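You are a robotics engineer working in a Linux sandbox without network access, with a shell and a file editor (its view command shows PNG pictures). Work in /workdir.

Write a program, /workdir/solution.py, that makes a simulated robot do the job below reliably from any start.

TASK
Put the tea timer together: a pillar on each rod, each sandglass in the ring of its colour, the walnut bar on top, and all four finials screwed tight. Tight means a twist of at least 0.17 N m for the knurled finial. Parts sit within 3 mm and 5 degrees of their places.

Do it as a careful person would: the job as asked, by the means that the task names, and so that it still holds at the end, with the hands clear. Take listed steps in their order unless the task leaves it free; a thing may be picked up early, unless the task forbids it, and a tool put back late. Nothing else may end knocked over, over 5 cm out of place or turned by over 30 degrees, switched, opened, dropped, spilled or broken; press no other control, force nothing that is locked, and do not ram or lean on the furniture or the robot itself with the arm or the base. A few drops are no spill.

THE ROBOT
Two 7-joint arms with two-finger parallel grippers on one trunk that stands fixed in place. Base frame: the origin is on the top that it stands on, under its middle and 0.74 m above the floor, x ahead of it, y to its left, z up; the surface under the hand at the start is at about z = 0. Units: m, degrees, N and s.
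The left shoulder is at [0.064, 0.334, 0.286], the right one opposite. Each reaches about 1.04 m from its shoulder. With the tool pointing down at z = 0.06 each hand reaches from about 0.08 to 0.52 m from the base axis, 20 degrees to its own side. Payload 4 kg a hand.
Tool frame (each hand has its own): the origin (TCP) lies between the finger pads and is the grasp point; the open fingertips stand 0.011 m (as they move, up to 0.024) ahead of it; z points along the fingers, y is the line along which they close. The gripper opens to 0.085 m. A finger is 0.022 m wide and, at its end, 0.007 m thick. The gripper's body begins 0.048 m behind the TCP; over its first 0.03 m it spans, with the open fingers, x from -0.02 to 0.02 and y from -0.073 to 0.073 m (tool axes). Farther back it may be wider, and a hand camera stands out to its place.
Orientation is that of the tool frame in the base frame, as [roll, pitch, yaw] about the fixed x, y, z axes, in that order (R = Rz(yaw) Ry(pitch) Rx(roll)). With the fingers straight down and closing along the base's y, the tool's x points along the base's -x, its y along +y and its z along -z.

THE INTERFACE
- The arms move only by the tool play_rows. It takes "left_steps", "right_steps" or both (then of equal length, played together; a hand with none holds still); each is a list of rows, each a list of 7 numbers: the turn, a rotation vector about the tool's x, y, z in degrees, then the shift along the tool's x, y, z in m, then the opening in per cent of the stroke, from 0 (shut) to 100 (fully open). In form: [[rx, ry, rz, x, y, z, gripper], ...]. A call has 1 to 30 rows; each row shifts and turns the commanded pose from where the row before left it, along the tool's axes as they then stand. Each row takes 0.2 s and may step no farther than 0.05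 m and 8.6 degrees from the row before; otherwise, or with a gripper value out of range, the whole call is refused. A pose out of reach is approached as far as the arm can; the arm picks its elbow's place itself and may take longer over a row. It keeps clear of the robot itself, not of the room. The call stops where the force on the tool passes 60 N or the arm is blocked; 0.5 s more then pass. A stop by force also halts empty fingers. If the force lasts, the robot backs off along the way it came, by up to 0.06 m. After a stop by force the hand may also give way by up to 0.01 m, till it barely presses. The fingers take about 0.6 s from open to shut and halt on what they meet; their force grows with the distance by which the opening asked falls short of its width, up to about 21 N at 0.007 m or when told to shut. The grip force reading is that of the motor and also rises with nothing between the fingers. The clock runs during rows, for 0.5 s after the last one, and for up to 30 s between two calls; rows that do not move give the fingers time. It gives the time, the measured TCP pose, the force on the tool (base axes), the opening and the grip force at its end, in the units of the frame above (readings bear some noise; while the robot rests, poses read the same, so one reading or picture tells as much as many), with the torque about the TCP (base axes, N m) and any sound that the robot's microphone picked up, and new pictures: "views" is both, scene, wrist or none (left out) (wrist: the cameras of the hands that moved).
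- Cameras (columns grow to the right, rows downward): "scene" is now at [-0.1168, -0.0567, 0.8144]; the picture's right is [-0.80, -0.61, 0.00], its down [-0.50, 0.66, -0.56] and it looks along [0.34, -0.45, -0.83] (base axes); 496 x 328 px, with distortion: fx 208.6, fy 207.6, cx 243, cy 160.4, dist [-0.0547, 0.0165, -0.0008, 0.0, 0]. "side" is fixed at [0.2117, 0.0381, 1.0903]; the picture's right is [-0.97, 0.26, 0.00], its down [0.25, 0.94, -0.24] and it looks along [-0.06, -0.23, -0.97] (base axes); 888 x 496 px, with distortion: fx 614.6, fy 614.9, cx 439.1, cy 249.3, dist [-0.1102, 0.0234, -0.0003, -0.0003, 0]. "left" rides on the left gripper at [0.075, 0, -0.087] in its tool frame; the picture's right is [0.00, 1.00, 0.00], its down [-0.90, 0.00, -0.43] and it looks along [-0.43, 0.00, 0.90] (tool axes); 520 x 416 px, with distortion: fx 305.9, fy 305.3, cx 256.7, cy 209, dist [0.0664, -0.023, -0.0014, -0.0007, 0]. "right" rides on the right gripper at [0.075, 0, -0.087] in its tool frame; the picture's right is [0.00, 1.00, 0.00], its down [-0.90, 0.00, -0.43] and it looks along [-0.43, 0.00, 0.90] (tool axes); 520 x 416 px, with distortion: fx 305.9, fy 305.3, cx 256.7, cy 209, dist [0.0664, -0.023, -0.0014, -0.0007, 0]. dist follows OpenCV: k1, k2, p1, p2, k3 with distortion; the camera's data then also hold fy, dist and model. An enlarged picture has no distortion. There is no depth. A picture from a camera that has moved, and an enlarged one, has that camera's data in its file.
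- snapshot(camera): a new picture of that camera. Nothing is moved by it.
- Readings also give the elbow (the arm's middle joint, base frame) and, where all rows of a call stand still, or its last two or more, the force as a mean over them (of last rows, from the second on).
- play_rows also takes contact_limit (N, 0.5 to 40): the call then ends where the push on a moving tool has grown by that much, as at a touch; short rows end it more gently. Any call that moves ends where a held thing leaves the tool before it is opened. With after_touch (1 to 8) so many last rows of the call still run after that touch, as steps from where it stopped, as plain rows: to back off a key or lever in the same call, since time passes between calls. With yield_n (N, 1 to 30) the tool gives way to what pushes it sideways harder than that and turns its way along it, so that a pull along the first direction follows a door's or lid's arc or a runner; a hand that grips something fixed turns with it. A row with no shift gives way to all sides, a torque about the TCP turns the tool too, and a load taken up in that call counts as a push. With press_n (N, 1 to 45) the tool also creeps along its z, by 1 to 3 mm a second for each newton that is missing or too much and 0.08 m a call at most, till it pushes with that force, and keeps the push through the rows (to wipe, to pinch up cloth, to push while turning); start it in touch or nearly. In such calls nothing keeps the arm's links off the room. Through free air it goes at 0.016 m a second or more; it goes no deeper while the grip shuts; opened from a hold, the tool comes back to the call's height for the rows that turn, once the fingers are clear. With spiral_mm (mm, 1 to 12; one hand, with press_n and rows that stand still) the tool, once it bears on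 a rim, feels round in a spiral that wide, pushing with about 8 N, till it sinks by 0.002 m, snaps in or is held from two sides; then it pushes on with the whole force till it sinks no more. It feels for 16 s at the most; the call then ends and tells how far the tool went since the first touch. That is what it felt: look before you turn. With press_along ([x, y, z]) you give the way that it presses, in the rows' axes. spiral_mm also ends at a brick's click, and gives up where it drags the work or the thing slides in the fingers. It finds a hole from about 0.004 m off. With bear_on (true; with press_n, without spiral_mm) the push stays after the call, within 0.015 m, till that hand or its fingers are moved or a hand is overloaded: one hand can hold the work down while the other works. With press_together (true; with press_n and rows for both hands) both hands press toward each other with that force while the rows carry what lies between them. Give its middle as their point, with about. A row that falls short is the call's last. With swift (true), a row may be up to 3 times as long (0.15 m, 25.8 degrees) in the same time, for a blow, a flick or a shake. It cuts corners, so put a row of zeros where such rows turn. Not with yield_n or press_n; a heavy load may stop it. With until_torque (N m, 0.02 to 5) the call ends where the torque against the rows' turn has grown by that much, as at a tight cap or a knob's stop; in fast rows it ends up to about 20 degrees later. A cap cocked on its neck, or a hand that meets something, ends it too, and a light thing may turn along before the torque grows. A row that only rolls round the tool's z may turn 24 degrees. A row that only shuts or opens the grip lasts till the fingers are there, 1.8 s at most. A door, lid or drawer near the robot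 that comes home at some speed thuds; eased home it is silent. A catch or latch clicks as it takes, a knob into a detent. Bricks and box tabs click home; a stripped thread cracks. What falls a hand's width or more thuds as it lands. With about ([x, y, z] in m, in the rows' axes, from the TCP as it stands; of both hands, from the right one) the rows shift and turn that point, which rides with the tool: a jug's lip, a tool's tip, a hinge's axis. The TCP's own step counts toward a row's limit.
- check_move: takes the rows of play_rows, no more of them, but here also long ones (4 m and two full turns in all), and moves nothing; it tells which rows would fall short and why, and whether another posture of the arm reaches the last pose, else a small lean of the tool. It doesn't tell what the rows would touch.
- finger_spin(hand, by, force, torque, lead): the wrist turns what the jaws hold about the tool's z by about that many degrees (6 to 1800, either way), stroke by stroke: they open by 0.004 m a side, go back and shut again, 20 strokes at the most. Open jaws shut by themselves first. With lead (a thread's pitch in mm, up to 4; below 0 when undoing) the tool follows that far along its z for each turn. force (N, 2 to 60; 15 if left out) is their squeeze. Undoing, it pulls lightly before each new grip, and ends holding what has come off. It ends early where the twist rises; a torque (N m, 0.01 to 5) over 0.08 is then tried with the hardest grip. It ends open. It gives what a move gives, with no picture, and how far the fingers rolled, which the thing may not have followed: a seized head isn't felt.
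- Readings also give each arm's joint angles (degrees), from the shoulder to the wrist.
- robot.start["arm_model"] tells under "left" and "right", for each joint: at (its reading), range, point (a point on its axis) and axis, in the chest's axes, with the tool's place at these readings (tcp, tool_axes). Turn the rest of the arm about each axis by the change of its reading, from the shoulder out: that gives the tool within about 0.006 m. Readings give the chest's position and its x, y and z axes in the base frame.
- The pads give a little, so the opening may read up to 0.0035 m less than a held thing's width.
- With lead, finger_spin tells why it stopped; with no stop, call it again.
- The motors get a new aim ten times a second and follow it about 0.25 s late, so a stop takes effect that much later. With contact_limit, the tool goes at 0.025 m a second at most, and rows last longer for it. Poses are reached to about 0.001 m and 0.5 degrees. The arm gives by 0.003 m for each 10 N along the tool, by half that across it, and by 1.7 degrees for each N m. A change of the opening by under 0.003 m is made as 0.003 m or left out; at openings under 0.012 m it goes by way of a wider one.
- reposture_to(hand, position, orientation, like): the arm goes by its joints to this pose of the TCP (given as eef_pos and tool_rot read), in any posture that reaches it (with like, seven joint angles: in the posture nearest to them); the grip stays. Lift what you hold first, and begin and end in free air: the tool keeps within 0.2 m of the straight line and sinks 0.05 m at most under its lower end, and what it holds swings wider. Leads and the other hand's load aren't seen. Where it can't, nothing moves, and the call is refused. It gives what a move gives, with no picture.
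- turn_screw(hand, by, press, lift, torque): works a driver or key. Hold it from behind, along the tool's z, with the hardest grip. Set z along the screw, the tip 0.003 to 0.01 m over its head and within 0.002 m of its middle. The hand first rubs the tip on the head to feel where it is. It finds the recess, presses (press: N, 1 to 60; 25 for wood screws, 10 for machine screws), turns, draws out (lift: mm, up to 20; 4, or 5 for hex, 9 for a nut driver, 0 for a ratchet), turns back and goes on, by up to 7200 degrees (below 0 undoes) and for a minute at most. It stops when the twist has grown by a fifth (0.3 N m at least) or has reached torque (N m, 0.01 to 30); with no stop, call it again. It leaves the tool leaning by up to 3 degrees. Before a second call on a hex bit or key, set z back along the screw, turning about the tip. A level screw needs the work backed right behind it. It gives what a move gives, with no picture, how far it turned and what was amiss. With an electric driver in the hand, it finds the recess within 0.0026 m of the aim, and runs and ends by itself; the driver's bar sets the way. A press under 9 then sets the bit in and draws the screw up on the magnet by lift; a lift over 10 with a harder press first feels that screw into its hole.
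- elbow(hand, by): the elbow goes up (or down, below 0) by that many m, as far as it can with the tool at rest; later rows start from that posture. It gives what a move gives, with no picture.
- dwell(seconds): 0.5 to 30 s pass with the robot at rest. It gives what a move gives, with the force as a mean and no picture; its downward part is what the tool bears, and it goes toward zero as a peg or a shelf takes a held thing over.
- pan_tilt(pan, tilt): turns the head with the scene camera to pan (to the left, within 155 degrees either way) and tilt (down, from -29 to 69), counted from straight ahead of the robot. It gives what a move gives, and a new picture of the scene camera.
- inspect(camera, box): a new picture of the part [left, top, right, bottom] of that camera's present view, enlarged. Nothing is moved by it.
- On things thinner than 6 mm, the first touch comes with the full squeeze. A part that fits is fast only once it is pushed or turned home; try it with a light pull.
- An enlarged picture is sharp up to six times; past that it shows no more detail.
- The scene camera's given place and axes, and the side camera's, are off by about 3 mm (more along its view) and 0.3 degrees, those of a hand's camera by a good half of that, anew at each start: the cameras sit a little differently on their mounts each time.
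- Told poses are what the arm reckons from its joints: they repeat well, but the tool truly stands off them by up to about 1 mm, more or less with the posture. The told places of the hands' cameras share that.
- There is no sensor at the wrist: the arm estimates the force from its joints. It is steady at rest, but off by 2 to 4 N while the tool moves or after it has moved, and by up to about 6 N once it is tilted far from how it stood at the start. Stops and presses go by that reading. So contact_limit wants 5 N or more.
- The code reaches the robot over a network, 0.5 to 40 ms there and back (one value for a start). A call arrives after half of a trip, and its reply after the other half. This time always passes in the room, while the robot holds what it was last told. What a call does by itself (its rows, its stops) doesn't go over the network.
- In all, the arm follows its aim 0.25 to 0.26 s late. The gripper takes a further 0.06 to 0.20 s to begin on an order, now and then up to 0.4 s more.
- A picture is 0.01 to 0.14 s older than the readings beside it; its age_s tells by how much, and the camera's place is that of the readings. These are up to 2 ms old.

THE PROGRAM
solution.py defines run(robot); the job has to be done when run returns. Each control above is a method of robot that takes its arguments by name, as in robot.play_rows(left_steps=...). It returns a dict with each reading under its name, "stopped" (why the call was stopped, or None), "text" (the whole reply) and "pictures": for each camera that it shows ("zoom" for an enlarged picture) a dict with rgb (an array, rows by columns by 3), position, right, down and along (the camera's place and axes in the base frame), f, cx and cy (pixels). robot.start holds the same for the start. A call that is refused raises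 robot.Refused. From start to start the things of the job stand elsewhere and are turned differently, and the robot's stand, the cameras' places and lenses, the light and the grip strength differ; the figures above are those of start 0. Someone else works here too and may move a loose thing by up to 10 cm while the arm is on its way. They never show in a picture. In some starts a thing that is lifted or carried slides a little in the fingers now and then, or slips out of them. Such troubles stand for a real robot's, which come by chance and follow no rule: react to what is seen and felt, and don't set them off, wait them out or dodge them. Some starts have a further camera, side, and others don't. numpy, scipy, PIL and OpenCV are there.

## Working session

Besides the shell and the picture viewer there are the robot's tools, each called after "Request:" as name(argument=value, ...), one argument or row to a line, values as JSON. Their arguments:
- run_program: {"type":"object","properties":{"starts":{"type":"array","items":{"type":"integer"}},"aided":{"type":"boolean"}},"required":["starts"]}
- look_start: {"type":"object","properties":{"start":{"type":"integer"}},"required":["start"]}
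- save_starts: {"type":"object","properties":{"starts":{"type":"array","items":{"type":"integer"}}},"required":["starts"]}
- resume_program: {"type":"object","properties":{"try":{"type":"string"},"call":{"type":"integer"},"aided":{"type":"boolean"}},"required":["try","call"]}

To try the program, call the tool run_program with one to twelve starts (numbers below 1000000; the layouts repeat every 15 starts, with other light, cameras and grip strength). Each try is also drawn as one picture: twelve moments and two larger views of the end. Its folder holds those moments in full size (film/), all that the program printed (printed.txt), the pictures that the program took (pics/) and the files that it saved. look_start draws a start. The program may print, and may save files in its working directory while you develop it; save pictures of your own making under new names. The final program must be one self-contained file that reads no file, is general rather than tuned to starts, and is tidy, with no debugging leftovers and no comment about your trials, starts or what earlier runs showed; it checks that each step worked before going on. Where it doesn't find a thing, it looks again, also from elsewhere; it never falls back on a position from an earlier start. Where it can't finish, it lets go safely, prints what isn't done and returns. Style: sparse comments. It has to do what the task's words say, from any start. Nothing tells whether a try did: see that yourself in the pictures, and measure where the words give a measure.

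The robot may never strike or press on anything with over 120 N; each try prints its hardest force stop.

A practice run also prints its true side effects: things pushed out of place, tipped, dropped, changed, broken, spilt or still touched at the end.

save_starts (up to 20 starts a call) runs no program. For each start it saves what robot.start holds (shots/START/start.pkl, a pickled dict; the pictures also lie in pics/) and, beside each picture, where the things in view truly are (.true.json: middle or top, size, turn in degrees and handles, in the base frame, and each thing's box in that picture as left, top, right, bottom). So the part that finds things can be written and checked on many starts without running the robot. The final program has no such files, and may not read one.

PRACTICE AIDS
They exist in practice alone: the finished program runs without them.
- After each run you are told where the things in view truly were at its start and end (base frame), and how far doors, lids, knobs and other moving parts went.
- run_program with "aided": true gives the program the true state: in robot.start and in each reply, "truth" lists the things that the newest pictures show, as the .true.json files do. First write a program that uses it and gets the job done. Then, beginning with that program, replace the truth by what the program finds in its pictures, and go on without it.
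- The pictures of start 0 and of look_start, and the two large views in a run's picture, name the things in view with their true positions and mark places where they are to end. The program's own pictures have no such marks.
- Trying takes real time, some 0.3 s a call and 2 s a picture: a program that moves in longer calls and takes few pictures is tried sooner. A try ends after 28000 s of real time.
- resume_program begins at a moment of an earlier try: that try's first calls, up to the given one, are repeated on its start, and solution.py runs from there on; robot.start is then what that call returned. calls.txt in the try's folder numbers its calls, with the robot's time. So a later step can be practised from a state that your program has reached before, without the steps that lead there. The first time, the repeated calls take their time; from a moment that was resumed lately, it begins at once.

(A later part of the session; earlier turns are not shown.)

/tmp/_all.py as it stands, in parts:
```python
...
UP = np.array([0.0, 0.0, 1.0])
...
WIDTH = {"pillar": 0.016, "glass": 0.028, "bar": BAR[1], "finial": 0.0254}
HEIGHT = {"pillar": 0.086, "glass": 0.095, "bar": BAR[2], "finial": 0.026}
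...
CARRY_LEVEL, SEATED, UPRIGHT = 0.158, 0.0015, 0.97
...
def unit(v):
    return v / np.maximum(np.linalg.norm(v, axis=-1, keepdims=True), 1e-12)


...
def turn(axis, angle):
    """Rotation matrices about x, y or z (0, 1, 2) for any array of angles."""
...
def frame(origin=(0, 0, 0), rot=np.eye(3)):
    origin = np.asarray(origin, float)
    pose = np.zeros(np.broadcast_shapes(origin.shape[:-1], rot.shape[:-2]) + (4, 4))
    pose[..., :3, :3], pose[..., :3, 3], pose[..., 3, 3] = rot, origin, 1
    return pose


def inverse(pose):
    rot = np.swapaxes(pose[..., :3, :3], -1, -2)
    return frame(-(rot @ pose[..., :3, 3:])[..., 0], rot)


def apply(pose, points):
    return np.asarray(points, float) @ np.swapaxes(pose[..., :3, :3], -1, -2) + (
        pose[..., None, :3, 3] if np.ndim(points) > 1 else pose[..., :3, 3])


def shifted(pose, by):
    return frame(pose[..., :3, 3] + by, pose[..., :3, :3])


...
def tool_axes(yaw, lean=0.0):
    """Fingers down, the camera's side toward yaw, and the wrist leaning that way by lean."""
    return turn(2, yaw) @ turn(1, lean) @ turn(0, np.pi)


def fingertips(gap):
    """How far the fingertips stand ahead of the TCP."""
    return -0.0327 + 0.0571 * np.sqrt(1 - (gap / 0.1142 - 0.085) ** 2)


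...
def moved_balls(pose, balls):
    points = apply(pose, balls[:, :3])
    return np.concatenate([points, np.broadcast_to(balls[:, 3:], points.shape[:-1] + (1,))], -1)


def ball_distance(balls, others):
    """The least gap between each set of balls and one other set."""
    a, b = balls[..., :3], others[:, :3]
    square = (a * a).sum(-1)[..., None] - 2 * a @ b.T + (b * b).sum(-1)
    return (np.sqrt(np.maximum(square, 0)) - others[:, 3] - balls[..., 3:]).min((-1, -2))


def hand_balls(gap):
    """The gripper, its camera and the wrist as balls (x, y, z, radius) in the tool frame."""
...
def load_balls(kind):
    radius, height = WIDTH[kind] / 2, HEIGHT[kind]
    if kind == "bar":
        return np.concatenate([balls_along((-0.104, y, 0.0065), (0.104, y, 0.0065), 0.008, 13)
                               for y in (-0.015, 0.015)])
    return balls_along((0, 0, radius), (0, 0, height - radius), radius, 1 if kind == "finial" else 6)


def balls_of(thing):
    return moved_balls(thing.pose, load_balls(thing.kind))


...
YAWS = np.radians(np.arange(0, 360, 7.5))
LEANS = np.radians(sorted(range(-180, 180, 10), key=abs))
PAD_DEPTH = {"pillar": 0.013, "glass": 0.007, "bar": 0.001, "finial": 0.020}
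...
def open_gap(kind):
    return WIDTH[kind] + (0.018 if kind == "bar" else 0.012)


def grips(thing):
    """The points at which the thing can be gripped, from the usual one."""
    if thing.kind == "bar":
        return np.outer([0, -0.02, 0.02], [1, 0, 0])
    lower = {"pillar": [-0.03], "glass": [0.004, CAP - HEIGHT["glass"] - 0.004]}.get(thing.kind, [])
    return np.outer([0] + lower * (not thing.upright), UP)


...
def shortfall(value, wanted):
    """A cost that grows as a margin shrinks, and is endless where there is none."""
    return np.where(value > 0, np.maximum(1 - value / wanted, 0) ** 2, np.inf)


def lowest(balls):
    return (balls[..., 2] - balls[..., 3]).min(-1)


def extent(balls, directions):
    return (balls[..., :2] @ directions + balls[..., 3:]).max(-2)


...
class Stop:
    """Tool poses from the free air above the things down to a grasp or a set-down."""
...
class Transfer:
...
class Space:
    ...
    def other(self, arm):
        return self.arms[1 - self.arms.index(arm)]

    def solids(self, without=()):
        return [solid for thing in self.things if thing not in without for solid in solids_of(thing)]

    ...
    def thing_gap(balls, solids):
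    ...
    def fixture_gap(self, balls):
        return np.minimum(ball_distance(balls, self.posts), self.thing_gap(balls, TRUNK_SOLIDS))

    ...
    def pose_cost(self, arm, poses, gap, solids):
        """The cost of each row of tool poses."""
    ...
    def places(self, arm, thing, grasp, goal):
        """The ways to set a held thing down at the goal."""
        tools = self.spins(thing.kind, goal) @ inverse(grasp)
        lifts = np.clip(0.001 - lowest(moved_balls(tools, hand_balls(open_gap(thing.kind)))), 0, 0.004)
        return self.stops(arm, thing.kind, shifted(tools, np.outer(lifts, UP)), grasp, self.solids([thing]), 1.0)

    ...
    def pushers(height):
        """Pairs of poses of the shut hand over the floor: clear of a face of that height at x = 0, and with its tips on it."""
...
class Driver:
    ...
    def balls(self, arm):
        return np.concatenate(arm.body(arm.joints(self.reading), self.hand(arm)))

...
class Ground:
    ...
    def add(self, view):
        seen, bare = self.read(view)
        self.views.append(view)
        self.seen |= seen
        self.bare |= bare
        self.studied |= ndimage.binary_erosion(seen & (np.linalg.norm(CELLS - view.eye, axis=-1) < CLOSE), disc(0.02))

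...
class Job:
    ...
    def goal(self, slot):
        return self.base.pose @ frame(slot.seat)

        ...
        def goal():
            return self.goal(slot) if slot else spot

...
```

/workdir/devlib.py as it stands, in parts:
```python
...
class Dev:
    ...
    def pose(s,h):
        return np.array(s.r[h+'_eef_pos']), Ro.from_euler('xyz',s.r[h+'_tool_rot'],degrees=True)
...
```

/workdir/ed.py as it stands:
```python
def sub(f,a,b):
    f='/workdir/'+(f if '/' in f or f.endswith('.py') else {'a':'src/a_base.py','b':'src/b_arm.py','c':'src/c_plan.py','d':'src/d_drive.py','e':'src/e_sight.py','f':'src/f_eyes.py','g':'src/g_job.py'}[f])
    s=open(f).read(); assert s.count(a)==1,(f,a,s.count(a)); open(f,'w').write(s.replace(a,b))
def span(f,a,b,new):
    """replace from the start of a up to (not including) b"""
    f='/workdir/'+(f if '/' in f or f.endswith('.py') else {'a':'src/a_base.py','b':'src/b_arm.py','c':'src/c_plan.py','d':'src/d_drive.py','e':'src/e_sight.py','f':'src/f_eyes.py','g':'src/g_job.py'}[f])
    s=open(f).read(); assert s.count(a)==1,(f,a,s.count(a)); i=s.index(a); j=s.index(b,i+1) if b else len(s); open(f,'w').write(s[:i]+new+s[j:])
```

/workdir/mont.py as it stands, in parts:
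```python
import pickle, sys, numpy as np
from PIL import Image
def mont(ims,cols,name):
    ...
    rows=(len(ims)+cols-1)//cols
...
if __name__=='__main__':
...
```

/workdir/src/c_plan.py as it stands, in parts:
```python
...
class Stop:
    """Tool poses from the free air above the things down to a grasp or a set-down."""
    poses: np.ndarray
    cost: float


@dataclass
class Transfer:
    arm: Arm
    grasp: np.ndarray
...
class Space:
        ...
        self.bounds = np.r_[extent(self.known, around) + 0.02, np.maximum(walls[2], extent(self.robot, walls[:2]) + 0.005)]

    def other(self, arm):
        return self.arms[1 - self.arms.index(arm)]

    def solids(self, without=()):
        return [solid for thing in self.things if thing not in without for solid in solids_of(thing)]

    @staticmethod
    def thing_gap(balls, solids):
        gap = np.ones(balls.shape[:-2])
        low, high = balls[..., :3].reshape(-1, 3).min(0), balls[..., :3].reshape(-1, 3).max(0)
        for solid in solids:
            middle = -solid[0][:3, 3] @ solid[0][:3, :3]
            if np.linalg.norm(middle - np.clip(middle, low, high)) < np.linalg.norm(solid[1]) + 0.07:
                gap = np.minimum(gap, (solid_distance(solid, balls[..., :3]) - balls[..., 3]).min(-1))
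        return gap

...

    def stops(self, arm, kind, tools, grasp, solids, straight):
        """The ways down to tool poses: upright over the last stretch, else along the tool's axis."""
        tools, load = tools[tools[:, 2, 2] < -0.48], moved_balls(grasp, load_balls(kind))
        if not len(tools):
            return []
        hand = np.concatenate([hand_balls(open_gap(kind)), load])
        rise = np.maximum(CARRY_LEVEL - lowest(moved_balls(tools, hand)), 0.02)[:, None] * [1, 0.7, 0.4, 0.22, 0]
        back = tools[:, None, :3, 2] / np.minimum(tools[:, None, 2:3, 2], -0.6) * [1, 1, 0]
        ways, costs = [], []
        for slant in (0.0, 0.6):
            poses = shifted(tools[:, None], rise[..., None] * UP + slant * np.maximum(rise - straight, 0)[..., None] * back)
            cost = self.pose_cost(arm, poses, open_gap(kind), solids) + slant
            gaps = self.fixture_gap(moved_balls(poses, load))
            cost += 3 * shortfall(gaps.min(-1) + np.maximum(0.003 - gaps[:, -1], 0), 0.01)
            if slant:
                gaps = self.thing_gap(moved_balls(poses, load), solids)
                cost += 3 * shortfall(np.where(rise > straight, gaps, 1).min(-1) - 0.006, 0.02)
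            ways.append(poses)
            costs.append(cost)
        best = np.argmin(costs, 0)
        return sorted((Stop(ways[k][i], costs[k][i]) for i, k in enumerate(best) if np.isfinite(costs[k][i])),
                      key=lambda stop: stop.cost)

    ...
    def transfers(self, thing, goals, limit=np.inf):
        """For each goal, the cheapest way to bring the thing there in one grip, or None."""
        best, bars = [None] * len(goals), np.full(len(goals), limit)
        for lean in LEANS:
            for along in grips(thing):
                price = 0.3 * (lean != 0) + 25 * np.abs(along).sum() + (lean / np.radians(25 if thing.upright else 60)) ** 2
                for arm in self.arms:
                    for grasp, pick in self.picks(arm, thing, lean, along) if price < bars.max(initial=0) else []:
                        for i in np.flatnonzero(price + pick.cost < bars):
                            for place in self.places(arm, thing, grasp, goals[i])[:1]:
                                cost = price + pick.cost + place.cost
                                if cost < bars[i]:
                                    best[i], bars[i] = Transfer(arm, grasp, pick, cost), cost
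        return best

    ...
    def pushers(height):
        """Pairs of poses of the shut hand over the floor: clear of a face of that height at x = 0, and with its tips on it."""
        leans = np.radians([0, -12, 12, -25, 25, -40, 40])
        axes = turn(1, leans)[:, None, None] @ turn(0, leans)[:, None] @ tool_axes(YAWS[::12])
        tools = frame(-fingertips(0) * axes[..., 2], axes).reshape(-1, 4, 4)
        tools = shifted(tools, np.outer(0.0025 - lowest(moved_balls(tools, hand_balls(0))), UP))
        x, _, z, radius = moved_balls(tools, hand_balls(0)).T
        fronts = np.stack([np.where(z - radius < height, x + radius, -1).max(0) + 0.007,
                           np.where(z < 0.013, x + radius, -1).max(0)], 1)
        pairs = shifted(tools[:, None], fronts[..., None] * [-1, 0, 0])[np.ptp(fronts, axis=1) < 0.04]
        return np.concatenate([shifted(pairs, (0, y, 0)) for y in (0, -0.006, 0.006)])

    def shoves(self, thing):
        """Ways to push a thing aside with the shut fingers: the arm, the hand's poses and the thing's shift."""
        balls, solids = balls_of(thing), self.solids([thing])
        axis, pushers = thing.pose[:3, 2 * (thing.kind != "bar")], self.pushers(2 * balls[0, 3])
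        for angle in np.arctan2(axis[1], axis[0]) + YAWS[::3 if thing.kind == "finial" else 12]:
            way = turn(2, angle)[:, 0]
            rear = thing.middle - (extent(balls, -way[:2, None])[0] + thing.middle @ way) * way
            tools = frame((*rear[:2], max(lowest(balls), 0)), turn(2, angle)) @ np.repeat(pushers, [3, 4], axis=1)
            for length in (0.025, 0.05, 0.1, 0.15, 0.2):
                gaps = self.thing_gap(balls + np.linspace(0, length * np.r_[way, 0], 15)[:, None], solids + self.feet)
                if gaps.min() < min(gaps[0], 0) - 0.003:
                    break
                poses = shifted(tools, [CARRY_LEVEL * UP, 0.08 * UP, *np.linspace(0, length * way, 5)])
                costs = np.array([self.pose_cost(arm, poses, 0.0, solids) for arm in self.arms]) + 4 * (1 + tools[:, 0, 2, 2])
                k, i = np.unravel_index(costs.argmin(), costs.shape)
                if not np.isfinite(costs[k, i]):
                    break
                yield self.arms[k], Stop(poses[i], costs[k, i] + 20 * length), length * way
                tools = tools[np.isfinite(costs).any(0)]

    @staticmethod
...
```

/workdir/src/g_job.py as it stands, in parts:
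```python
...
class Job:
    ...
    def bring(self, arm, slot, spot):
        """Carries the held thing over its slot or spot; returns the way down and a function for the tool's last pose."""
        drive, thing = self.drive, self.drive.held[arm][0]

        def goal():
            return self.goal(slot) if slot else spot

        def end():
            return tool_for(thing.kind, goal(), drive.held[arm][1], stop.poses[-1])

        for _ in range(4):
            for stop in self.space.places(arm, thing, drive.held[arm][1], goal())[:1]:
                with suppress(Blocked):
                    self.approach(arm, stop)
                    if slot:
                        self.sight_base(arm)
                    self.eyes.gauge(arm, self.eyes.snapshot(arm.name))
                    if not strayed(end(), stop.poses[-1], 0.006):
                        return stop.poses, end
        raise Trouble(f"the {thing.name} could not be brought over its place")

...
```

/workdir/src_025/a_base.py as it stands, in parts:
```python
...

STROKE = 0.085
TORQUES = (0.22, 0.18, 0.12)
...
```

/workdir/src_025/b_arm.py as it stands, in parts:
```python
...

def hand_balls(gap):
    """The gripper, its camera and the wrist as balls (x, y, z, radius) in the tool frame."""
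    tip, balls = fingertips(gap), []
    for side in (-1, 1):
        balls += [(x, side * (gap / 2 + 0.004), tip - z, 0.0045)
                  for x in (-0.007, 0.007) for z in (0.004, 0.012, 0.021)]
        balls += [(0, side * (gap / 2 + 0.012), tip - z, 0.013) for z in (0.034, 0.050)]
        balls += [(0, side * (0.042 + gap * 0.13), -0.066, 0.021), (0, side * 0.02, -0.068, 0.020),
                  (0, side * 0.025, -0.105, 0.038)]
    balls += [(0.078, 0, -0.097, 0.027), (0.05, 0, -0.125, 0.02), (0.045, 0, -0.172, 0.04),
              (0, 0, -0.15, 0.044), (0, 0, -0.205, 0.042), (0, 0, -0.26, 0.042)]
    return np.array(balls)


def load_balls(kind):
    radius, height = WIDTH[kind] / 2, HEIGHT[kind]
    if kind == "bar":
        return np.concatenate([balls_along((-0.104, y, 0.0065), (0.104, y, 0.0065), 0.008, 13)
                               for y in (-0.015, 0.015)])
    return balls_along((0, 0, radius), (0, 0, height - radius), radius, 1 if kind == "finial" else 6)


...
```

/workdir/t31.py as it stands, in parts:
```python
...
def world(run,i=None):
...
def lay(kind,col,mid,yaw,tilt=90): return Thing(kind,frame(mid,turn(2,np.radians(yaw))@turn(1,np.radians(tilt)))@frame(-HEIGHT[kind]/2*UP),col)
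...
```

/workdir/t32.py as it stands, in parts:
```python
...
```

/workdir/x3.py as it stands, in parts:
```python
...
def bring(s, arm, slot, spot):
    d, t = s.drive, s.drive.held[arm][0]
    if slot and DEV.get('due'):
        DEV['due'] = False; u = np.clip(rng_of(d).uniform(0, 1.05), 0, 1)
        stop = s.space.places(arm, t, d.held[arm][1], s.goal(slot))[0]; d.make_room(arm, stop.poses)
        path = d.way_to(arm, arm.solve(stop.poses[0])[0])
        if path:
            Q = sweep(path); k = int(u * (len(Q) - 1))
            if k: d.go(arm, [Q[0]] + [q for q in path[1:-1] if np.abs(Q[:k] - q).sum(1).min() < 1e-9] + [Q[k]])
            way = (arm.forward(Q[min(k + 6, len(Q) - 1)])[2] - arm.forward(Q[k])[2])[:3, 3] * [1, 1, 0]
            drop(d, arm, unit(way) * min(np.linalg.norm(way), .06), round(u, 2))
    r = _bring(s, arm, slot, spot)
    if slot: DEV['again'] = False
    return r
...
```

```bash
cd /workdir; cat > t33.py <<'E'
from t31 import *
import lib
for run,i,a,k in [('024_start54',98,('pillar','',(.045,.033,.008),-36),1),('024_start46',274,('glass','yellow',(.135,-.025,.038),68),5)]:
    J=world(run,i); me=lay(*a); sp=J.space; sol=sp.solids(); H=HEIGHT[me.kind]; rng=np.random.default_rng(0); n=20000
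    P=np.c_[rng.choice([0.0,.004,.008,.015,H-.015,H-.008,H-.004,H],n),rng.uniform(-1,1,n),rng.uniform(-.8,.8,n),rng.choice([0,np.pi],n),rng.uniform(-.4,.4,n)*rng.integers(2,size=n),rng.uniform(.003,.012,n)]
    ax=me.pose[:3,2]; R=turn(2,np.arctan2(ax[1],ax[0]))@turn(0,P[:,2])@turn(1,P[:,1])@turn(2,P[:,3]+P[:,4])@turn(0,np.pi)
    T=frame(me.at+P[:,:1]*ax-R[:,:,2]*(fingertips(WIDTH[me.kind])-P[:,5:6]),R); ok=T[:,2,2]<-.48; T,P=T[ok],P[ok]
    poses=shifted(T[:,None],np.outer([.15,.1,.05,.02,0],UP))
    for extra in(.012,.006):
        c=np.min([np.concatenate([sp.pose_cost(arm,p,WIDTH[me.kind]+extra,sol) for p in np.array_split(poses,20)]) for arm in sp.arms],0)
        print(run,extra,np.isfinite(c).sum(),'aligned',np.isfinite(c[P[:,4]==0]).sum())
        for j in [j for j in np.argsort(c) if P[j,4]==0][:3]+list(np.argsort(c)[:2]): print('  ',round(c[j],1),'along',P[j,0].round(3),'lean,roll,flip,yaw',np.degrees(P[j,1:5]).round(),'depth',P[j,5].round(3))
E
python3 t33.py
```

```text
024_start54 0.012 0 aligned 0
   inf along 0.078 lean,roll,flip,yaw [ 53.   9. 180.  -0.] depth 0.011
   inf along 0.008 lean,roll,flip,yaw [  8. -19.   0.   0.] depth 0.011
   inf along 0.0 lean,roll,flip,yaw [12. -1.  0.  0.] depth 0.007
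   inf along 0.082 lean,roll,flip,yaw [8. 4. 0. 9.] depth 0.006
   inf along 0.078 lean,roll,flip,yaw [ 53.   9. 180.  -0.] depth 0.011
024_start54 0.006 0 aligned 0
   inf along 0.078 lean,roll,flip,yaw [ 53.   9. 180.  -0.] depth 0.011
   inf along 0.008 lean,roll,flip,yaw [  8. -19.   0.   0.] depth 0.011
   inf along 0.0 lean,roll,flip,yaw [12. -1.  0.  0.] depth 0.007
   inf along 0.082 lean,roll,flip,yaw [8. 4. 0. 9.] depth 0.006
   inf along 0.078 lean,roll,flip,yaw [ 53.   9. 180.  -0.] depth 0.011
024_start46 0.012 280 aligned 114
   3.7 along 0.0 lean,roll,flip,yaw [-27. -18. 180.   0.] depth 0.004
   4.3 along 0.004 lean,roll,flip,yaw [-34. -16. 180.  -0.] depth 0.004
   4.3 along 0.0 lean,roll,flip,yaw [-37. -18. 180.   0.] depth 0.007
   3.7 along 0.0 lean,roll,flip,yaw [-27. -18. 180.   0.] depth 0.004
   3.9 along 0.0 lean,roll,flip,yaw [-30. -11. 180.  -8.] depth 0.006
024_start46 0.006 327 aligned 134
   2.7 along 0.0 lean,roll,flip,yaw [-27. -18. 180.   0.] depth 0.004
   3.1 along 0.004 lean,roll,flip,yaw [-34. -16. 180.  -0.] depth 0.004
   3.4 along 0.0 lean,roll,flip,yaw [-32. -18. 180.  -0.] depth 0.009
   2.7 along 0.0 lean,roll,flip,yaw [-27. -18. 180.   0.] depth 0.004
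   3.1 along 0.0 lean,roll,flip,yaw [-30. -11. 180.  -8.] depth 0.006
```

```bash
cd /workdir && python3 - <<'E'
from ed import *
span('c','    def stops(self, arm, kind, tools','    @staticmethod\n    def pushers(','''    def stops(self, arm, thing, tools, solids, straight):
        """The way down to each of the tool poses at a thing: upright over the last stretch, else along the tool's axis."""
        gap, load = open_gap(thing.kind), balls_of(thing)
        floor = np.minimum(lowest(moved_balls(tools, hand_balls(gap))), lowest(load))
        rise = np.maximum(CARRY_LEVEL - floor, 0.02)[:, None] * [1, 0.7, 0.4, 0.22, 0]
        back = tools[:, None, :3, 2] / np.minimum(tools[:, None, 2:3, 2], -0.6) * [1, 1, 0]
        stops = [Stop(tool[None], np.inf) for tool in tools]
        steep = np.flatnonzero(tools[:, 2, 2] < -0.48)
        for slant in (0.0, 0.6) if len(steep) else ():
            shifts = (rise[..., None] * UP + slant * np.maximum(rise - straight, 0)[..., None] * back)[steep]
            poses, loads = shifted(tools[steep, None], shifts), moved_balls(frame(shifts), load)
            gaps = self.fixture_gap(loads)
            costs = 3 * shortfall(gaps.min(-1) + np.maximum(0.003 - gaps[:, -1], 0), 0.01)
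            if slant:
                gaps = np.where(rise[steep] > straight, self.thing_gap(loads, solids), 1)
                costs += slant + 3 * shortfall(gaps.min(-1) - 0.006, 0.02)
            for i, way, cost in zip(steep, poses, costs + self.pose_cost(arm, poses, gap, solids)):
                stops[i] = min(stops[i], Stop(way, cost))
        return stops

    @staticmethod
    def spins(kind, pose):
        """The poses of a thing that look the same as this one and can be gripped with the fingers nearly level."""
        if kind == "bar":
            return pose @ frame(rot=turn(2, np.array([0, np.pi])))
        if pose[2, 2] > UPRIGHT:
            return frame(apply(pose, HEIGHT[kind] * UP) - HEIGHT[kind] * UP, turn(2, YAWS))
        across = unit(np.cross(UP, pose[:3, 2]))
        level = frame(pose[:3, 3], np.stack([np.cross(across, pose[:3, 2]), across, pose[:3, 2]], 1))
        ends = [level] + [level @ frame((0, 0, HEIGHT[kind]), turn(1, np.pi))] * (kind == "pillar")
        cant = (WIDTH[kind] / 2 - 0.0055) / (open_gap(kind) / 2 + FINGER)
        return np.concatenate([end @ frame(rot=turn(2, np.add([0, -cant, cant], half))) for end in ends for half in (0, np.pi)])

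    @staticmethod
    def grasp(kind, spin, lean, along):
        """The thing's pose in the tool frame for one way of gripping it."""
        axes, tip = tool_axes(0, lean), fingertips(WIDTH[kind])
        pads = along + (HEIGHT[kind] - PAD_DEPTH[kind]) * UP
        tool = spin @ frame(pads - axes[:, 2] * (tip - 0.019), axes)
        corners = apply(tool, [(x, 0, tip) for x in (-0.011, 0.011)])
        floor = max(lowest(moved_balls(spin, load_balls(kind))) - 0.008 * (kind == "bar"), 0)
        lift = floor + 0.0018 + abs(tool[2, 1]) * (open_gap(kind) / 2 + FINGER) - corners[:, 2].min()
        if lift > 0:
            share, up = 0.5 + 0.5 * min(abs(tool[2, 0]) / 0.85, 1), unit(UP - tool[2, 1] * tool[:3, 1])
            miss = apply(spin, pads) - corners[np.argsort(corners[:, 2])].T @ [share, 1 - share]
            tool = shifted(tool, miss + (lift / up[2] - miss @ up) * up)
        return inverse(tool) @ spin

    def picks(self, thing, lean, along):
        """For each arm and grasp, the best way to take the thing."""
        spins, solids = self.spins(thing.kind, thing.pose), self.solids([thing])
        grasps = np.array([self.grasp(thing.kind, spin, lean, along) for spin in spins[:1 if thing.upright else None]])
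        palm = np.array([ball for ball in hand_balls(WIDTH[thing.kind]) if ball[3] > 0.015])
        gaps = ball_distance(moved_balls(grasps, load_balls(thing.kind)), palm)
        for arm in self.arms:
            stops = self.stops(arm, thing, spins @ inverse(grasps), solids, 0.04 if thing.kind == "pillar" else 0.02)
            for grasp, gap, stop in zip(grasps, gaps, [min(stops)] if thing.upright else stops):
                if gap > 0.003:
                    yield Transfer(arm, grasp, stop, stop.cost + 3 * (abs(stop.poses[0, 2, 1]) > 0.05))

    def place(self, arm, thing, grasp, goal):
        """The best way to set a held thing down at the goal."""
        tools = self.spins(thing.kind, goal) @ inverse(grasp)
        lifts = np.clip(0.001 - lowest(moved_balls(tools, hand_balls(open_gap(thing.kind)))), 0, 0.004)
        stops = self.stops(arm, replace(thing, pose=goal), shifted(tools, np.outer(lifts, UP)), self.solids([thing]), 1.0)
        return min(Stop(stop.poses, stop.cost + 3000 * lift) for stop, lift in zip(stops, lifts))

    def transfers(self, thing, goals, limit=np.inf):
        """For each goal, the cheapest way to bring the thing there in one grip, or None."""
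        best, bars = [None] * len(goals), np.full(len(goals), limit)
        for lean in LEANS:
            for along in grips(thing):
                price = 0.3 * (lean != 0) + 25 * np.abs(along).sum() + (lean / np.radians(25 if thing.upright else 60)) ** 2
                for pick in self.picks(thing, lean, along) if price < bars.max(initial=0) else []:
                    for i in np.flatnonzero(price + pick.cost < bars):
                        cost = price + pick.cost + self.place(pick.arm, thing, pick.grasp, goals[i]).cost
                        if cost < bars[i]:
                            best[i], bars[i] = replace(pick, cost=cost), cost
        return best

''')
sub('c','''    poses: np.ndarray
    cost: float

''','''    poses: np.ndarray
    cost: float

    def __lt__(self, other):
        return self.cost < other.cost

''')
sub('c','np.full(len(goals), limit)','np.full(len(goals), limit, float)')
sub('a','STROKE = 0.085','STROKE, FINGER = 0.085, 0.007')
sub('g','''            for stop in self.space.places(arm, thing, drive.held[arm][1], goal())[:1]:
''','''            stop = self.space.place(arm, thing, drive.held[arm][1], goal())
            if np.isfinite(stop.cost):
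''')
sub('x3.py',"s.space.places(arm, t, d.held[arm][1], s.goal(slot))[0]","s.space.place(arm, t, d.held[arm][1], s.goal(slot))")
# sideways pushes may also bear on the ends
sub('c','''        pairs = shifted(tools[:, None], fronts[..., None] * [-1, 0, 0])[np.ptp(fronts, axis=1) < 0.04]
        return np.concatenate([shifted(pairs, (0, y, 0)) for y in (0, -0.006, 0.006)])
''','''        return shifted(tools[:, None], fronts[..., None] * [-1, 0, 0])[np.ptp(fronts, axis=1) < 0.04]
''')
sub('c','''            way = turn(2, angle)[:, 0]
            rear = thing.middle - (extent(balls, -way[:2, None])[0] + thing.middle @ way) * way
            tools = frame((*rear[:2], max(lowest(balls), 0)), turn(2, angle)) @ np.repeat(pushers, [3, 4], axis=1)
''','''            way, across, _ = turn(2, angle).T
            rear = thing.middle - (extent(balls, -way[:2, None])[0] + thing.middle @ way) * way
            tools = frame((*rear[:2], max(lowest(balls), 0)), turn(2, angle)) @ np.repeat(pushers, [3, 4], axis=1)
            side = max(np.ptp(balls[:, :3] @ across) / 2, 0.006)
            tools = np.concatenate([shifted(tools, off * across) for off in (0, -side, side)])
            prices = 4 * (1 + tools[:, 0, 2, 2]) + np.repeat([0, 100 * side, 100 * side], len(pushers))
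''')
sub('c','''for arm in self.arms]) + 4 * (1 + tools[:, 0, 2, 2])''','''for arm in self.arms]) + prices''')
sub('c','''                tools = tools[np.isfinite(costs).any(0)]
''','''                live = np.isfinite(costs).any(0)
                tools, prices = tools[live], prices[live]
''')
sub('b','def hand_balls(gap):','@cache\ndef hand_balls(gap):')
sub('b','def load_balls(kind):','@cache\ndef load_balls(kind):')
E
grep -n "places(" src/*.py; export OMP_NUM_THREADS=1 OPENBLAS_NUM_THREADS=1; python3 t31.py & timeout 560 python3 t31.py 023_start30 finial 20; wait
```

```text
024_start54 ('pillar', '', (0.045, 0.033, 0.008), -36) shove(14,2cm)>shove(7,2cm)>NONE[0.045 0.033] 21s
024_start46 ('glass', 'yellow', (0.135, -0.025, 0.038), 68) relay14 3s
024_start46 ('glass', 'yellow', (0.135, -0.025, 0.038), 248) relay12 4s
023_start30 finial 0:Tshove(3,5cm)>relay3 12s | 1:relay6 7s | 2:relay2 7s | 3:relay3 6s | 4:relay8 4s | 5:relay5 6s | 6:Tshove(3,5cm)>relay3 11s | 7:relay7 6s | 8:Tshove(5,10cm)>relay3 12s | 9:Tshove(6,10cm)>relay2 11s | 10:relay12 6s | 11:relay2 8s | 12:relay11 3s | 13:Tshove(2,2cm)>relay2 12s | 14:relay7 6s | 15:relay23 4s | 16:Tshove(5,15cm)>relay2 13s | 17:relay8 4s | 18:relay3 7s | 19:relay4 6s
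```

```bash
cd /workdir && export OMP_NUM_THREADS=1 OPENBLAS_NUM_THREADS=1; (for k in pillar glass; do timeout 280 python3 t31.py 023_start31 $k 20; done) & (timeout 280 python3 t31.py 023_start39 pillar 20; timeout 280 python3 t31.py 023_start39 finial 20) ; wait
```

```text
023_start39 pillar 0:Tdirect2 0s | 1:Trelay4 8s | 2:relay3 7s | 3:Tdirect2 1s | 4:Tdirect3 0s | 5:Trelay2 8s | 6:Trelay7 7s | 7:direct4 1s | 8:relay2 8s | 9:direct4 1s | 10:direct4 1s | 11:direct5 2s | 12:Tdirect2 1s | 13:shove(5,15cm)>direct3 7s | 14:relay3 9s | 15:Tdirect7 1s | 16:Tshove(8,10cm)>direct10 7s | 17:Tdirect4 1s | 18:direct2 0s | 19:direct3 1s
023_start31 pillar 0:direct3 1s | 1:Trelay6 5s | 2:direct2 0s | 3:Tshove(5,2cm)>shove(6,2cm)>shove(9,10cm)>direct9 26s | 4:Trelay4 7s | 5:Trelay14 4s | 6:Trelay7 7s | 7:relay4 4s | 8:Taside1>shove(14,2cm)>shove(14,2cm)>shove(17,2cm)>LOOP[0.075 0.257] 19s | 9:direct2 0s | 10:Tshove(2,2cm)>shove(2,2cm)>shove(3,2cm)>shove(4,2cm)>LOOP[0.212 0.038] 28s | 11:direct3 0s | 12:Tshove(7,2cm)>shove(7,2cm)>shove(7,2cm)>shove(7,2cm)>LOOP[0.043 0.049] 35s | 13:direct3 1s | 14:relay2 7s | 15:Tdirect2 0s | 16:TNONE[0.161 0.141] 3s | 17:relay15 6s | 18:direct2 0s | 19:Trelay8 6s
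023_start39 finial 0:Tshove(24,2cm)>relay16 9s | 1:relay7 7s | 2:relay4 9s | 3:Tshove(12,2cm)>shove(10,2cm)>shove(25,2cm)>relay14 26s | 4:Tshove(10,5cm)>shove(9,2cm)>relay12 22s | 5:relay6 8s | 6:relay9 8s | 7:shove(5,5cm)>relay23 8s | 8:relay3 9s | 9:shove(7,2cm)>shove(8,2cm)>NONE[ 0.078 -0.035] 40s | 10:relay3 7s | 11:Tshove(5,5cm)>shove(6,2cm)>shove(7,2cm)>relay10 33s | 12:relay8 8s | 13:shove(3,2cm)>relay17 8s | 14:Tshove(6,15cm)>relay4 15s | 15:relay3 8s | 16:relay13 4s | 17:relay24 2s | 18:relay4 6s | 19:relay9 7s
023_start31 glass 0:Trelay32 12s | 1:relay12 10s | 2:relay5 11s | 3:relay1 7s | 4:direct2 0s | 5:direct2 1s | 6:relay4 11s | 7:relay4 11s | 8:relay4 10s | 9:Trelay18 8s | 10:Trelay8 5s | 11:Trelay26 2s | 12:relay4 14s | 13:relay2 7s | 14:relay7 8s | 15:direct1 0s | 16:relay5 13s | 17:relay2 10s | 18:relay1 9s | 19:Trelay3 10s
```

```bash
cd /workdir && ls && wc -l src/*.py && cat b.sh && cat src/a_base.py src/b_arm.py
```

```text
__pycache__
aided.py
an_probe.py
b.sh
dbg.py
devlib.py
dump.py
dv.py
ed.py
ev.py
exp.py
exp2.py
fake.py
fs.py
ins.py
kin0.py
lg.py
lib.py
ls_shots.py
m.py
meas0.py
mont.py
ov.py
pics
runs
shots
solution.py
src
src_019
src_025
start0
stats0.py
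stats1.py
t1.py
t10.py
t11.py
t12.py
t13.py
t14.py
t15.py
t16.py
t17.py
t18.py
t19.py
t2.py
t20.py
t21.py
t21b.py
t21c.py
t22.py
t23.py
t24.py
t25.py
t26.py
t27.py
t28.py
t29.py
t3.py
t30.py
t31.py
t32.py
t33.py
t4.py
t5.py
t6.py
t7.py
t8.py
t9.py
tail.py
tplan.py
tri.py
x2.py
x3.py
x_settle.py
xmodel.py
   145 src/a_base.py
   151 src/b_arm.py
   344 src/c_plan.py
   234 src/d_drive.py
   422 src/e_sight.py
   400 src/f_eyes.py
   427 src/g_job.py
  2123 total
#!/bin/bash
# b.sh [final|noside]
cd /workdir
if [ "$1" = final ]; then cat src/*.py > solution.py; else cat src/*.py tail.py > solution.py; fi
[ "$1" = noside ] && echo "NO_SIDE = True" >> solution.py
[ -n "$2" ] && cat $2 >> solution.py
python3 -m py_compile solution.py && wc -l solution.py
"""Assembles the tea timer: pillars, sandglasses, top bar and finials, by sight and touch."""
from contextlib import suppress
from dataclasses import dataclass, replace
from functools import cache
from itertools import combinations, islice

import cv2
import numpy as np
from scipy import ndimage
from scipy.optimize import linear_sum_assignment
from scipy.spatial import KDTree
from scipy.spatial.transform import Rotation

UP = np.array([0.0, 0.0, 1.0])

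# The parts' measures in m. A part's frame lies in the middle of its foot, with z along its axis.
SLAB = (0.230, 0.080, 0.024)
RODS = (-0.090, -0.030, 0.030, 0.090)
ROD_TIP = 0.134
RINGS = {"green": -0.060, "yellow": 0.0, "red": 0.060}
RING_RADIUS, RING_BORE, SEAT_DEPTH = 0.0204, 0.0153, 0.006
HOLDER = (0.240, 0.060, 0.032)
SOCKETS, SOCKET_FLOOR = (-0.087, -0.029, 0.029, 0.087), 0.012
BAR, BAR_HOLE, BAR_REST = (0.222, 0.044, 0.013), 0.00375, 0.014
WIDTH = {"pillar": 0.016, "glass": 0.028, "bar": BAR[1], "finial": 0.0254}
HEIGHT = {"pillar": 0.086, "glass": 0.095, "bar": BAR[2], "finial": 0.026}
CAP, BEVEL, DRUM, BORE = 0.014, 0.001, 0.012, 0.0036
KNOB = [(0.006, 0.0155), (0.0074, 0.020), (0.003, 0.026)]
TILTS = {kind: np.radians(tilts) for kind, tilts in
         {"pillar": [0, 90], "glass": [0, 90], "finial": [0, 90, 122], "bar": [0]}.items()}
BAR_SEAT = SLAB[2] + HEIGHT["pillar"]
FINIAL_SEAT = BAR_SEAT + BAR[2]
THREAD_START, PITCH = 0.1285, 0.001

STROKE, FINGER = 0.085, 0.007
TORQUES = (0.22, 0.18, 0.12)
CARRY_LEVEL, SEATED, UPRIGHT = 0.158, 0.0015, 0.97


class Trouble(Exception):
    """A step did not work out; the suspect is a part that may not be as it was taken to be."""

    def __init__(self, text, suspect=None):
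        super().__init__(text)
        self.suspect = suspect


def unit(v):
    return v / np.maximum(np.linalg.norm(v, axis=-1, keepdims=True), 1e-12)


def wrap(angle, period=2 * np.pi):
    return (angle + period / 2) % period - period / 2


def ramp(value, low, high):
    return np.clip((value - low) / (high - low), 0, 1)


def turn(axis, angle):
    """Rotation matrices about x, y or z (0, 1, 2) for any array of angles."""
    angle = np.asarray(angle, float)
    i, j = (axis + 1) % 3, (axis + 2) % 3
    rot = np.zeros(angle.shape + (3, 3))
    rot[..., axis, axis] = 1
    rot[..., i, i] = rot[..., j, j] = np.cos(angle)
    rot[..., j, i] = np.sin(angle)
    rot[..., i, j] = -np.sin(angle)
    return rot


def spokes(count):
    """Level directions all around, and the directions across them."""
    angles = np.linspace(0, 2 * np.pi, count, endpoint=False)
    return turn(2, angles)[:, :, 0], turn(2, angles)[:, :, 1]


def frame(origin=(0, 0, 0), rot=np.eye(3)):
    origin = np.asarray(origin, float)
    pose = np.zeros(np.broadcast_shapes(origin.shape[:-1], rot.shape[:-2]) + (4, 4))
    pose[..., :3, :3], pose[..., :3, 3], pose[..., 3, 3] = rot, origin, 1
    return pose


def inverse(pose):
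    rot = np.swapaxes(pose[..., :3, :3], -1, -2)
    return frame(-(rot @ pose[..., :3, 3:])[..., 0], rot)


def apply(pose, points):
    return np.asarray(points, float) @ np.swapaxes(pose[..., :3, :3], -1, -2) + (
        pose[..., None, :3, 3] if np.ndim(points) > 1 else pose[..., :3, 3])


def shifted(pose, by):
    return frame(pose[..., :3, 3] + by, pose[..., :3, :3])


def nudge(step):
    """The pose change for a shift and a rotation vector."""
    return frame(step[:3], Rotation.from_rotvec(step[3:6]).as_matrix())


def strayed(pose, other, by):
    return np.linalg.norm(pose[:3, 3] - other[:3, 3]) > by or np.abs(pose - other)[:3, :3].max() > 15 * by


def heading(pose):
    return np.arctan2(pose[1, 0], pose[0, 0])


def tool_axes(yaw, lean=0.0):
    """Fingers down, the camera's side toward yaw, and the wrist leaning that way by lean."""
    return turn(2, yaw) @ turn(1, lean) @ turn(0, np.pi)


def fingertips(gap):
    """How far the fingertips stand ahead of the TCP."""
    return -0.0327 + 0.0571 * np.sqrt(1 - (gap / 0.1142 - 0.085) ** 2)


@dataclass(eq=False)
class Thing:
    kind: str
    pose: np.ndarray
    colour: str = ""
    score: float = 0.0
    seen: float = 0.0
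    support: "Thing | None" = None

    @property
    def at(self):
        return self.pose[:3, 3]

    @property
    def middle(self):
        return self.at + self.pose[:3, 2] * HEIGHT.get(self.kind, 0) / 2

    @property
    def upright(self):
        return self.pose[2, 2] > UPRIGHT

    @property
    def name(self):
        return {"glass": self.colour + " sandglass", "bar": "walnut bar"}.get(self.kind, self.kind)


# ---------------------------------------------------------------- bodies and kinematics

def box(pose, size, foot=0.0):
    return inverse(pose @ frame((0, 0, foot + size[2] / 2))), np.array(size) / 2


def cylinder(pose, radius, height, foot=0.0):
    return inverse(pose @ frame((0, 0, foot + height / 2))), np.array([radius, height / 2])


def solids_of(thing):
    pose = thing.pose
    if thing.kind == "base":
        return [box(pose, SLAB)] + [cylinder(pose @ frame((x, 0, 0)), 0.003, ROD_TIP) for x in RODS]
    if thing.kind == "holder":
        return [box(pose, HOLDER)]
    if thing.kind == "rest":
        return [box(pose @ frame((x, 0, 0)), (0.016, 0.08, BAR_REST)) for x in (-0.077, 0.077)] + [
            box(pose, (0.17, 0.016, BAR_REST))]
    if thing.kind == "bar":
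        return [box(pose, BAR)]
    radius, height = WIDTH[thing.kind] / 2, HEIGHT[thing.kind]
    if thing.kind == "glass":
        return [cylinder(pose, radius, CAP, foot) for foot in (0, height - CAP)] + [cylinder(pose, 0.012, height)]
    if thing.kind == "finial":
        return [cylinder(pose, radius, DRUM), cylinder(pose, 0.0074, height - 0.002)]
    return [cylinder(pose, radius, height)]


def solid_distance(solid, points):
    into, half = solid
    local = points @ into[:3, :3].T + into[:3, 3]
    if len(half) == 2:
        local = np.stack([np.hypot(local[..., 0], local[..., 1]), local[..., 2]], -1)
    out = np.abs(local) - half
    return np.linalg.norm(np.maximum(out, 0), axis=-1) + np.minimum(out.max(-1), 0)


def balls_along(start, end, radius, count):
    points = np.linspace(start, end, count, axis=-2)
    return np.concatenate([points, np.full(points.shape[:-1] + (1,), radius)], -1)


def moved_balls(pose, balls):
    points = apply(pose, balls[:, :3])
    return np.concatenate([points, np.broadcast_to(balls[:, 3:], points.shape[:-1] + (1,))], -1)


def ball_distance(balls, others):
    """The least gap between each set of balls and one other set."""
    a, b = balls[..., :3], others[:, :3]
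    square = (a * a).sum(-1)[..., None] - 2 * a @ b.T + (b * b).sum(-1)
    return (np.sqrt(np.maximum(square, 0)) - others[:, 3] - balls[..., 3:]).min((-1, -2))


@cache
def hand_balls(gap):
    """The gripper, its camera and the wrist as balls (x, y, z, radius) in the tool frame."""
    tip, balls = fingertips(gap), []
    for side in (-1, 1):
        balls += [(x, side * (gap / 2 + 0.004), tip - z, 0.0045)
                  for x in (-0.007, 0.007) for z in (0.004, 0.012, 0.021)]
        balls += [(0, side * (gap / 2 + 0.012), tip - z, 0.013) for z in (0.034, 0.050)]
        balls += [(0, side * (0.042 + gap * 0.13), -0.066, 0.021), (0, side * 0.02, -0.068, 0.020),
                  (0, side * 0.025, -0.105, 0.038)]
    balls += [(0.078, 0, -0.097, 0.027), (0.05, 0, -0.125, 0.02), (0.045, 0, -0.172, 0.04),
              (0, 0, -0.15, 0.044), (0, 0, -0.205, 0.042), (0, 0, -0.26, 0.042)]
    return np.array(balls)


@cache
def load_balls(kind):
    radius, height = WIDTH[kind] / 2, HEIGHT[kind]
    if kind == "bar":
        return np.concatenate([balls_along((-0.104, y, 0.0065), (0.104, y, 0.0065), 0.008, 13)
                               for y in (-0.015, 0.015)])
    return balls_along((0, 0, radius), (0, 0, height - radius), radius, 1 if kind == "finial" else 6)


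def balls_of(thing):
    return moved_balls(thing.pose, load_balls(thing.kind))


TRUNK_SOLIDS = [cylinder(frame(), 0.052, 0.05), box(frame((-0.022, 0, 0)), (0.184, 0.058, 0.07), 0.035)]
MAST = np.concatenate([balls_along((0, 0, 0.10), (-0.15, 0, 0.73), 0.024, 24),
                       [(-0.16, 0, 0.82, 0.11)]])


class Arm:
    """Kinematics with the elbow upright over the line from the shoulder to the wrist."""

    def __init__(self, name, start):
        self.name = name
        model = start["arm_model"][name]
        points, axes = np.array(model["point"]), unit(np.array(model["axis"]))
        zero, stretched, directions = frame(), [], []
        for point, axis, angle in zip(points, axes, np.radians(model["at"])):
            stretched.append(apply(zero, point))
            directions.append(zero[:3, :3] @ axis)
            rot = Rotation.from_rotvec(-angle * axis).as_matrix()
            zero = zero @ frame(point - rot @ point, rot)
        heights = [stretched[i][2] for i in (1, 3, 5)] + [apply(zero, model["tcp"])[2]]
        self.upper, self.fore, self.hand = np.diff(heights)
        self.shoulder = np.array(start["chest position"]) + [*stretched[0][:2], heights[0]]
        self.signs = np.sign([d[1 if i % 2 else 2] for i, d in enumerate(directions)])
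        self.limits = np.sort(np.radians(model["range"]) * self.signs[:, None], axis=1)
        self.column = balls_along(self.shoulder * [1, 1, 0], self.shoulder, 0.051, 13)
        self.raised = balls_along(self.shoulder, self.shoulder + self.upper * UP, 0.054, 8)

    def joints(self, reading):
        return np.radians(reading[self.name + "_joint angles"]) * self.signs

    def solve(self, poses):
        """Joint angles for tool poses, and how far they stay from their limits."""
        wrist = poses[..., :3, 3] - self.hand * poses[..., :3, 2] - self.shoulder
        out = np.hypot(wrist[..., 0], wrist[..., 1])
        bend = (out ** 2 + wrist[..., 2] ** 2 - self.upper ** 2 - self.fore ** 2) / (2 * self.upper * self.fore)
        q = np.zeros(poses.shape[:-2] + (7,))
        q[..., 0] = np.arctan2(wrist[..., 1], wrist[..., 0])
        q[..., 3] = np.arccos(np.clip(bend, -1, 1))
        q[..., 1] = np.arctan2(out, wrist[..., 2]) - np.arctan2(
            self.fore * np.sin(q[..., 3]), self.upper + self.fore * np.cos(q[..., 3]))
        rest = turn(1, -q[..., 1] - q[..., 3]) @ turn(2, -q[..., 0]) @ poses[..., :3, :3] @ turn(2, np.pi)
        q[..., 4] = wrap(np.arctan2(rest[..., 1, 2], rest[..., 0, 2]), np.pi)
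        rest = turn(2, -q[..., 4]) @ rest
        q[..., 5] = np.arctan2(rest[..., 0, 2], rest[..., 2, 2])
        q[..., 6] = np.arctan2(rest[..., 1, 0], rest[..., 1, 1])
        return q, self.slack(q)

    def slack(self, q):
        room = np.minimum(q - self.limits[:, 0], self.limits[:, 1] - q)
        room[..., 6] -= np.radians(15)
        return np.minimum(room.min(-1), (q[..., 3] - np.radians(16)) / 2)

    def forward(self, q):
        """The elbow's and wrist's places and the tool's pose."""
        rot = turn(2, q[..., 0]) @ turn(1, q[..., 1])
        elbow = self.shoulder + self.upper * rot[..., 2]
        rot = rot @ turn(2, q[..., 2]) @ turn(1, q[..., 3])
        wrist = elbow + self.fore * rot[..., 2]
        rot = rot @ turn(2, q[..., 4]) @ turn(1, q[..., 5]) @ turn(2, q[..., 6] + np.pi)
        return elbow, wrist, frame(wrist + self.hand * rot[..., 2], rot)

    def body(self, q, hand):
        """Balls of the upper arm, the forearm and the hand."""
        elbow, wrist, tool = self.forward(q)
        shoulder = np.broadcast_to(self.shoulder, elbow.shape)
        return (balls_along(shoulder, elbow, 0.054, 10), balls_along(elbow, wrist, 0.05, 8),
                moved_balls(tool, hand))
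```

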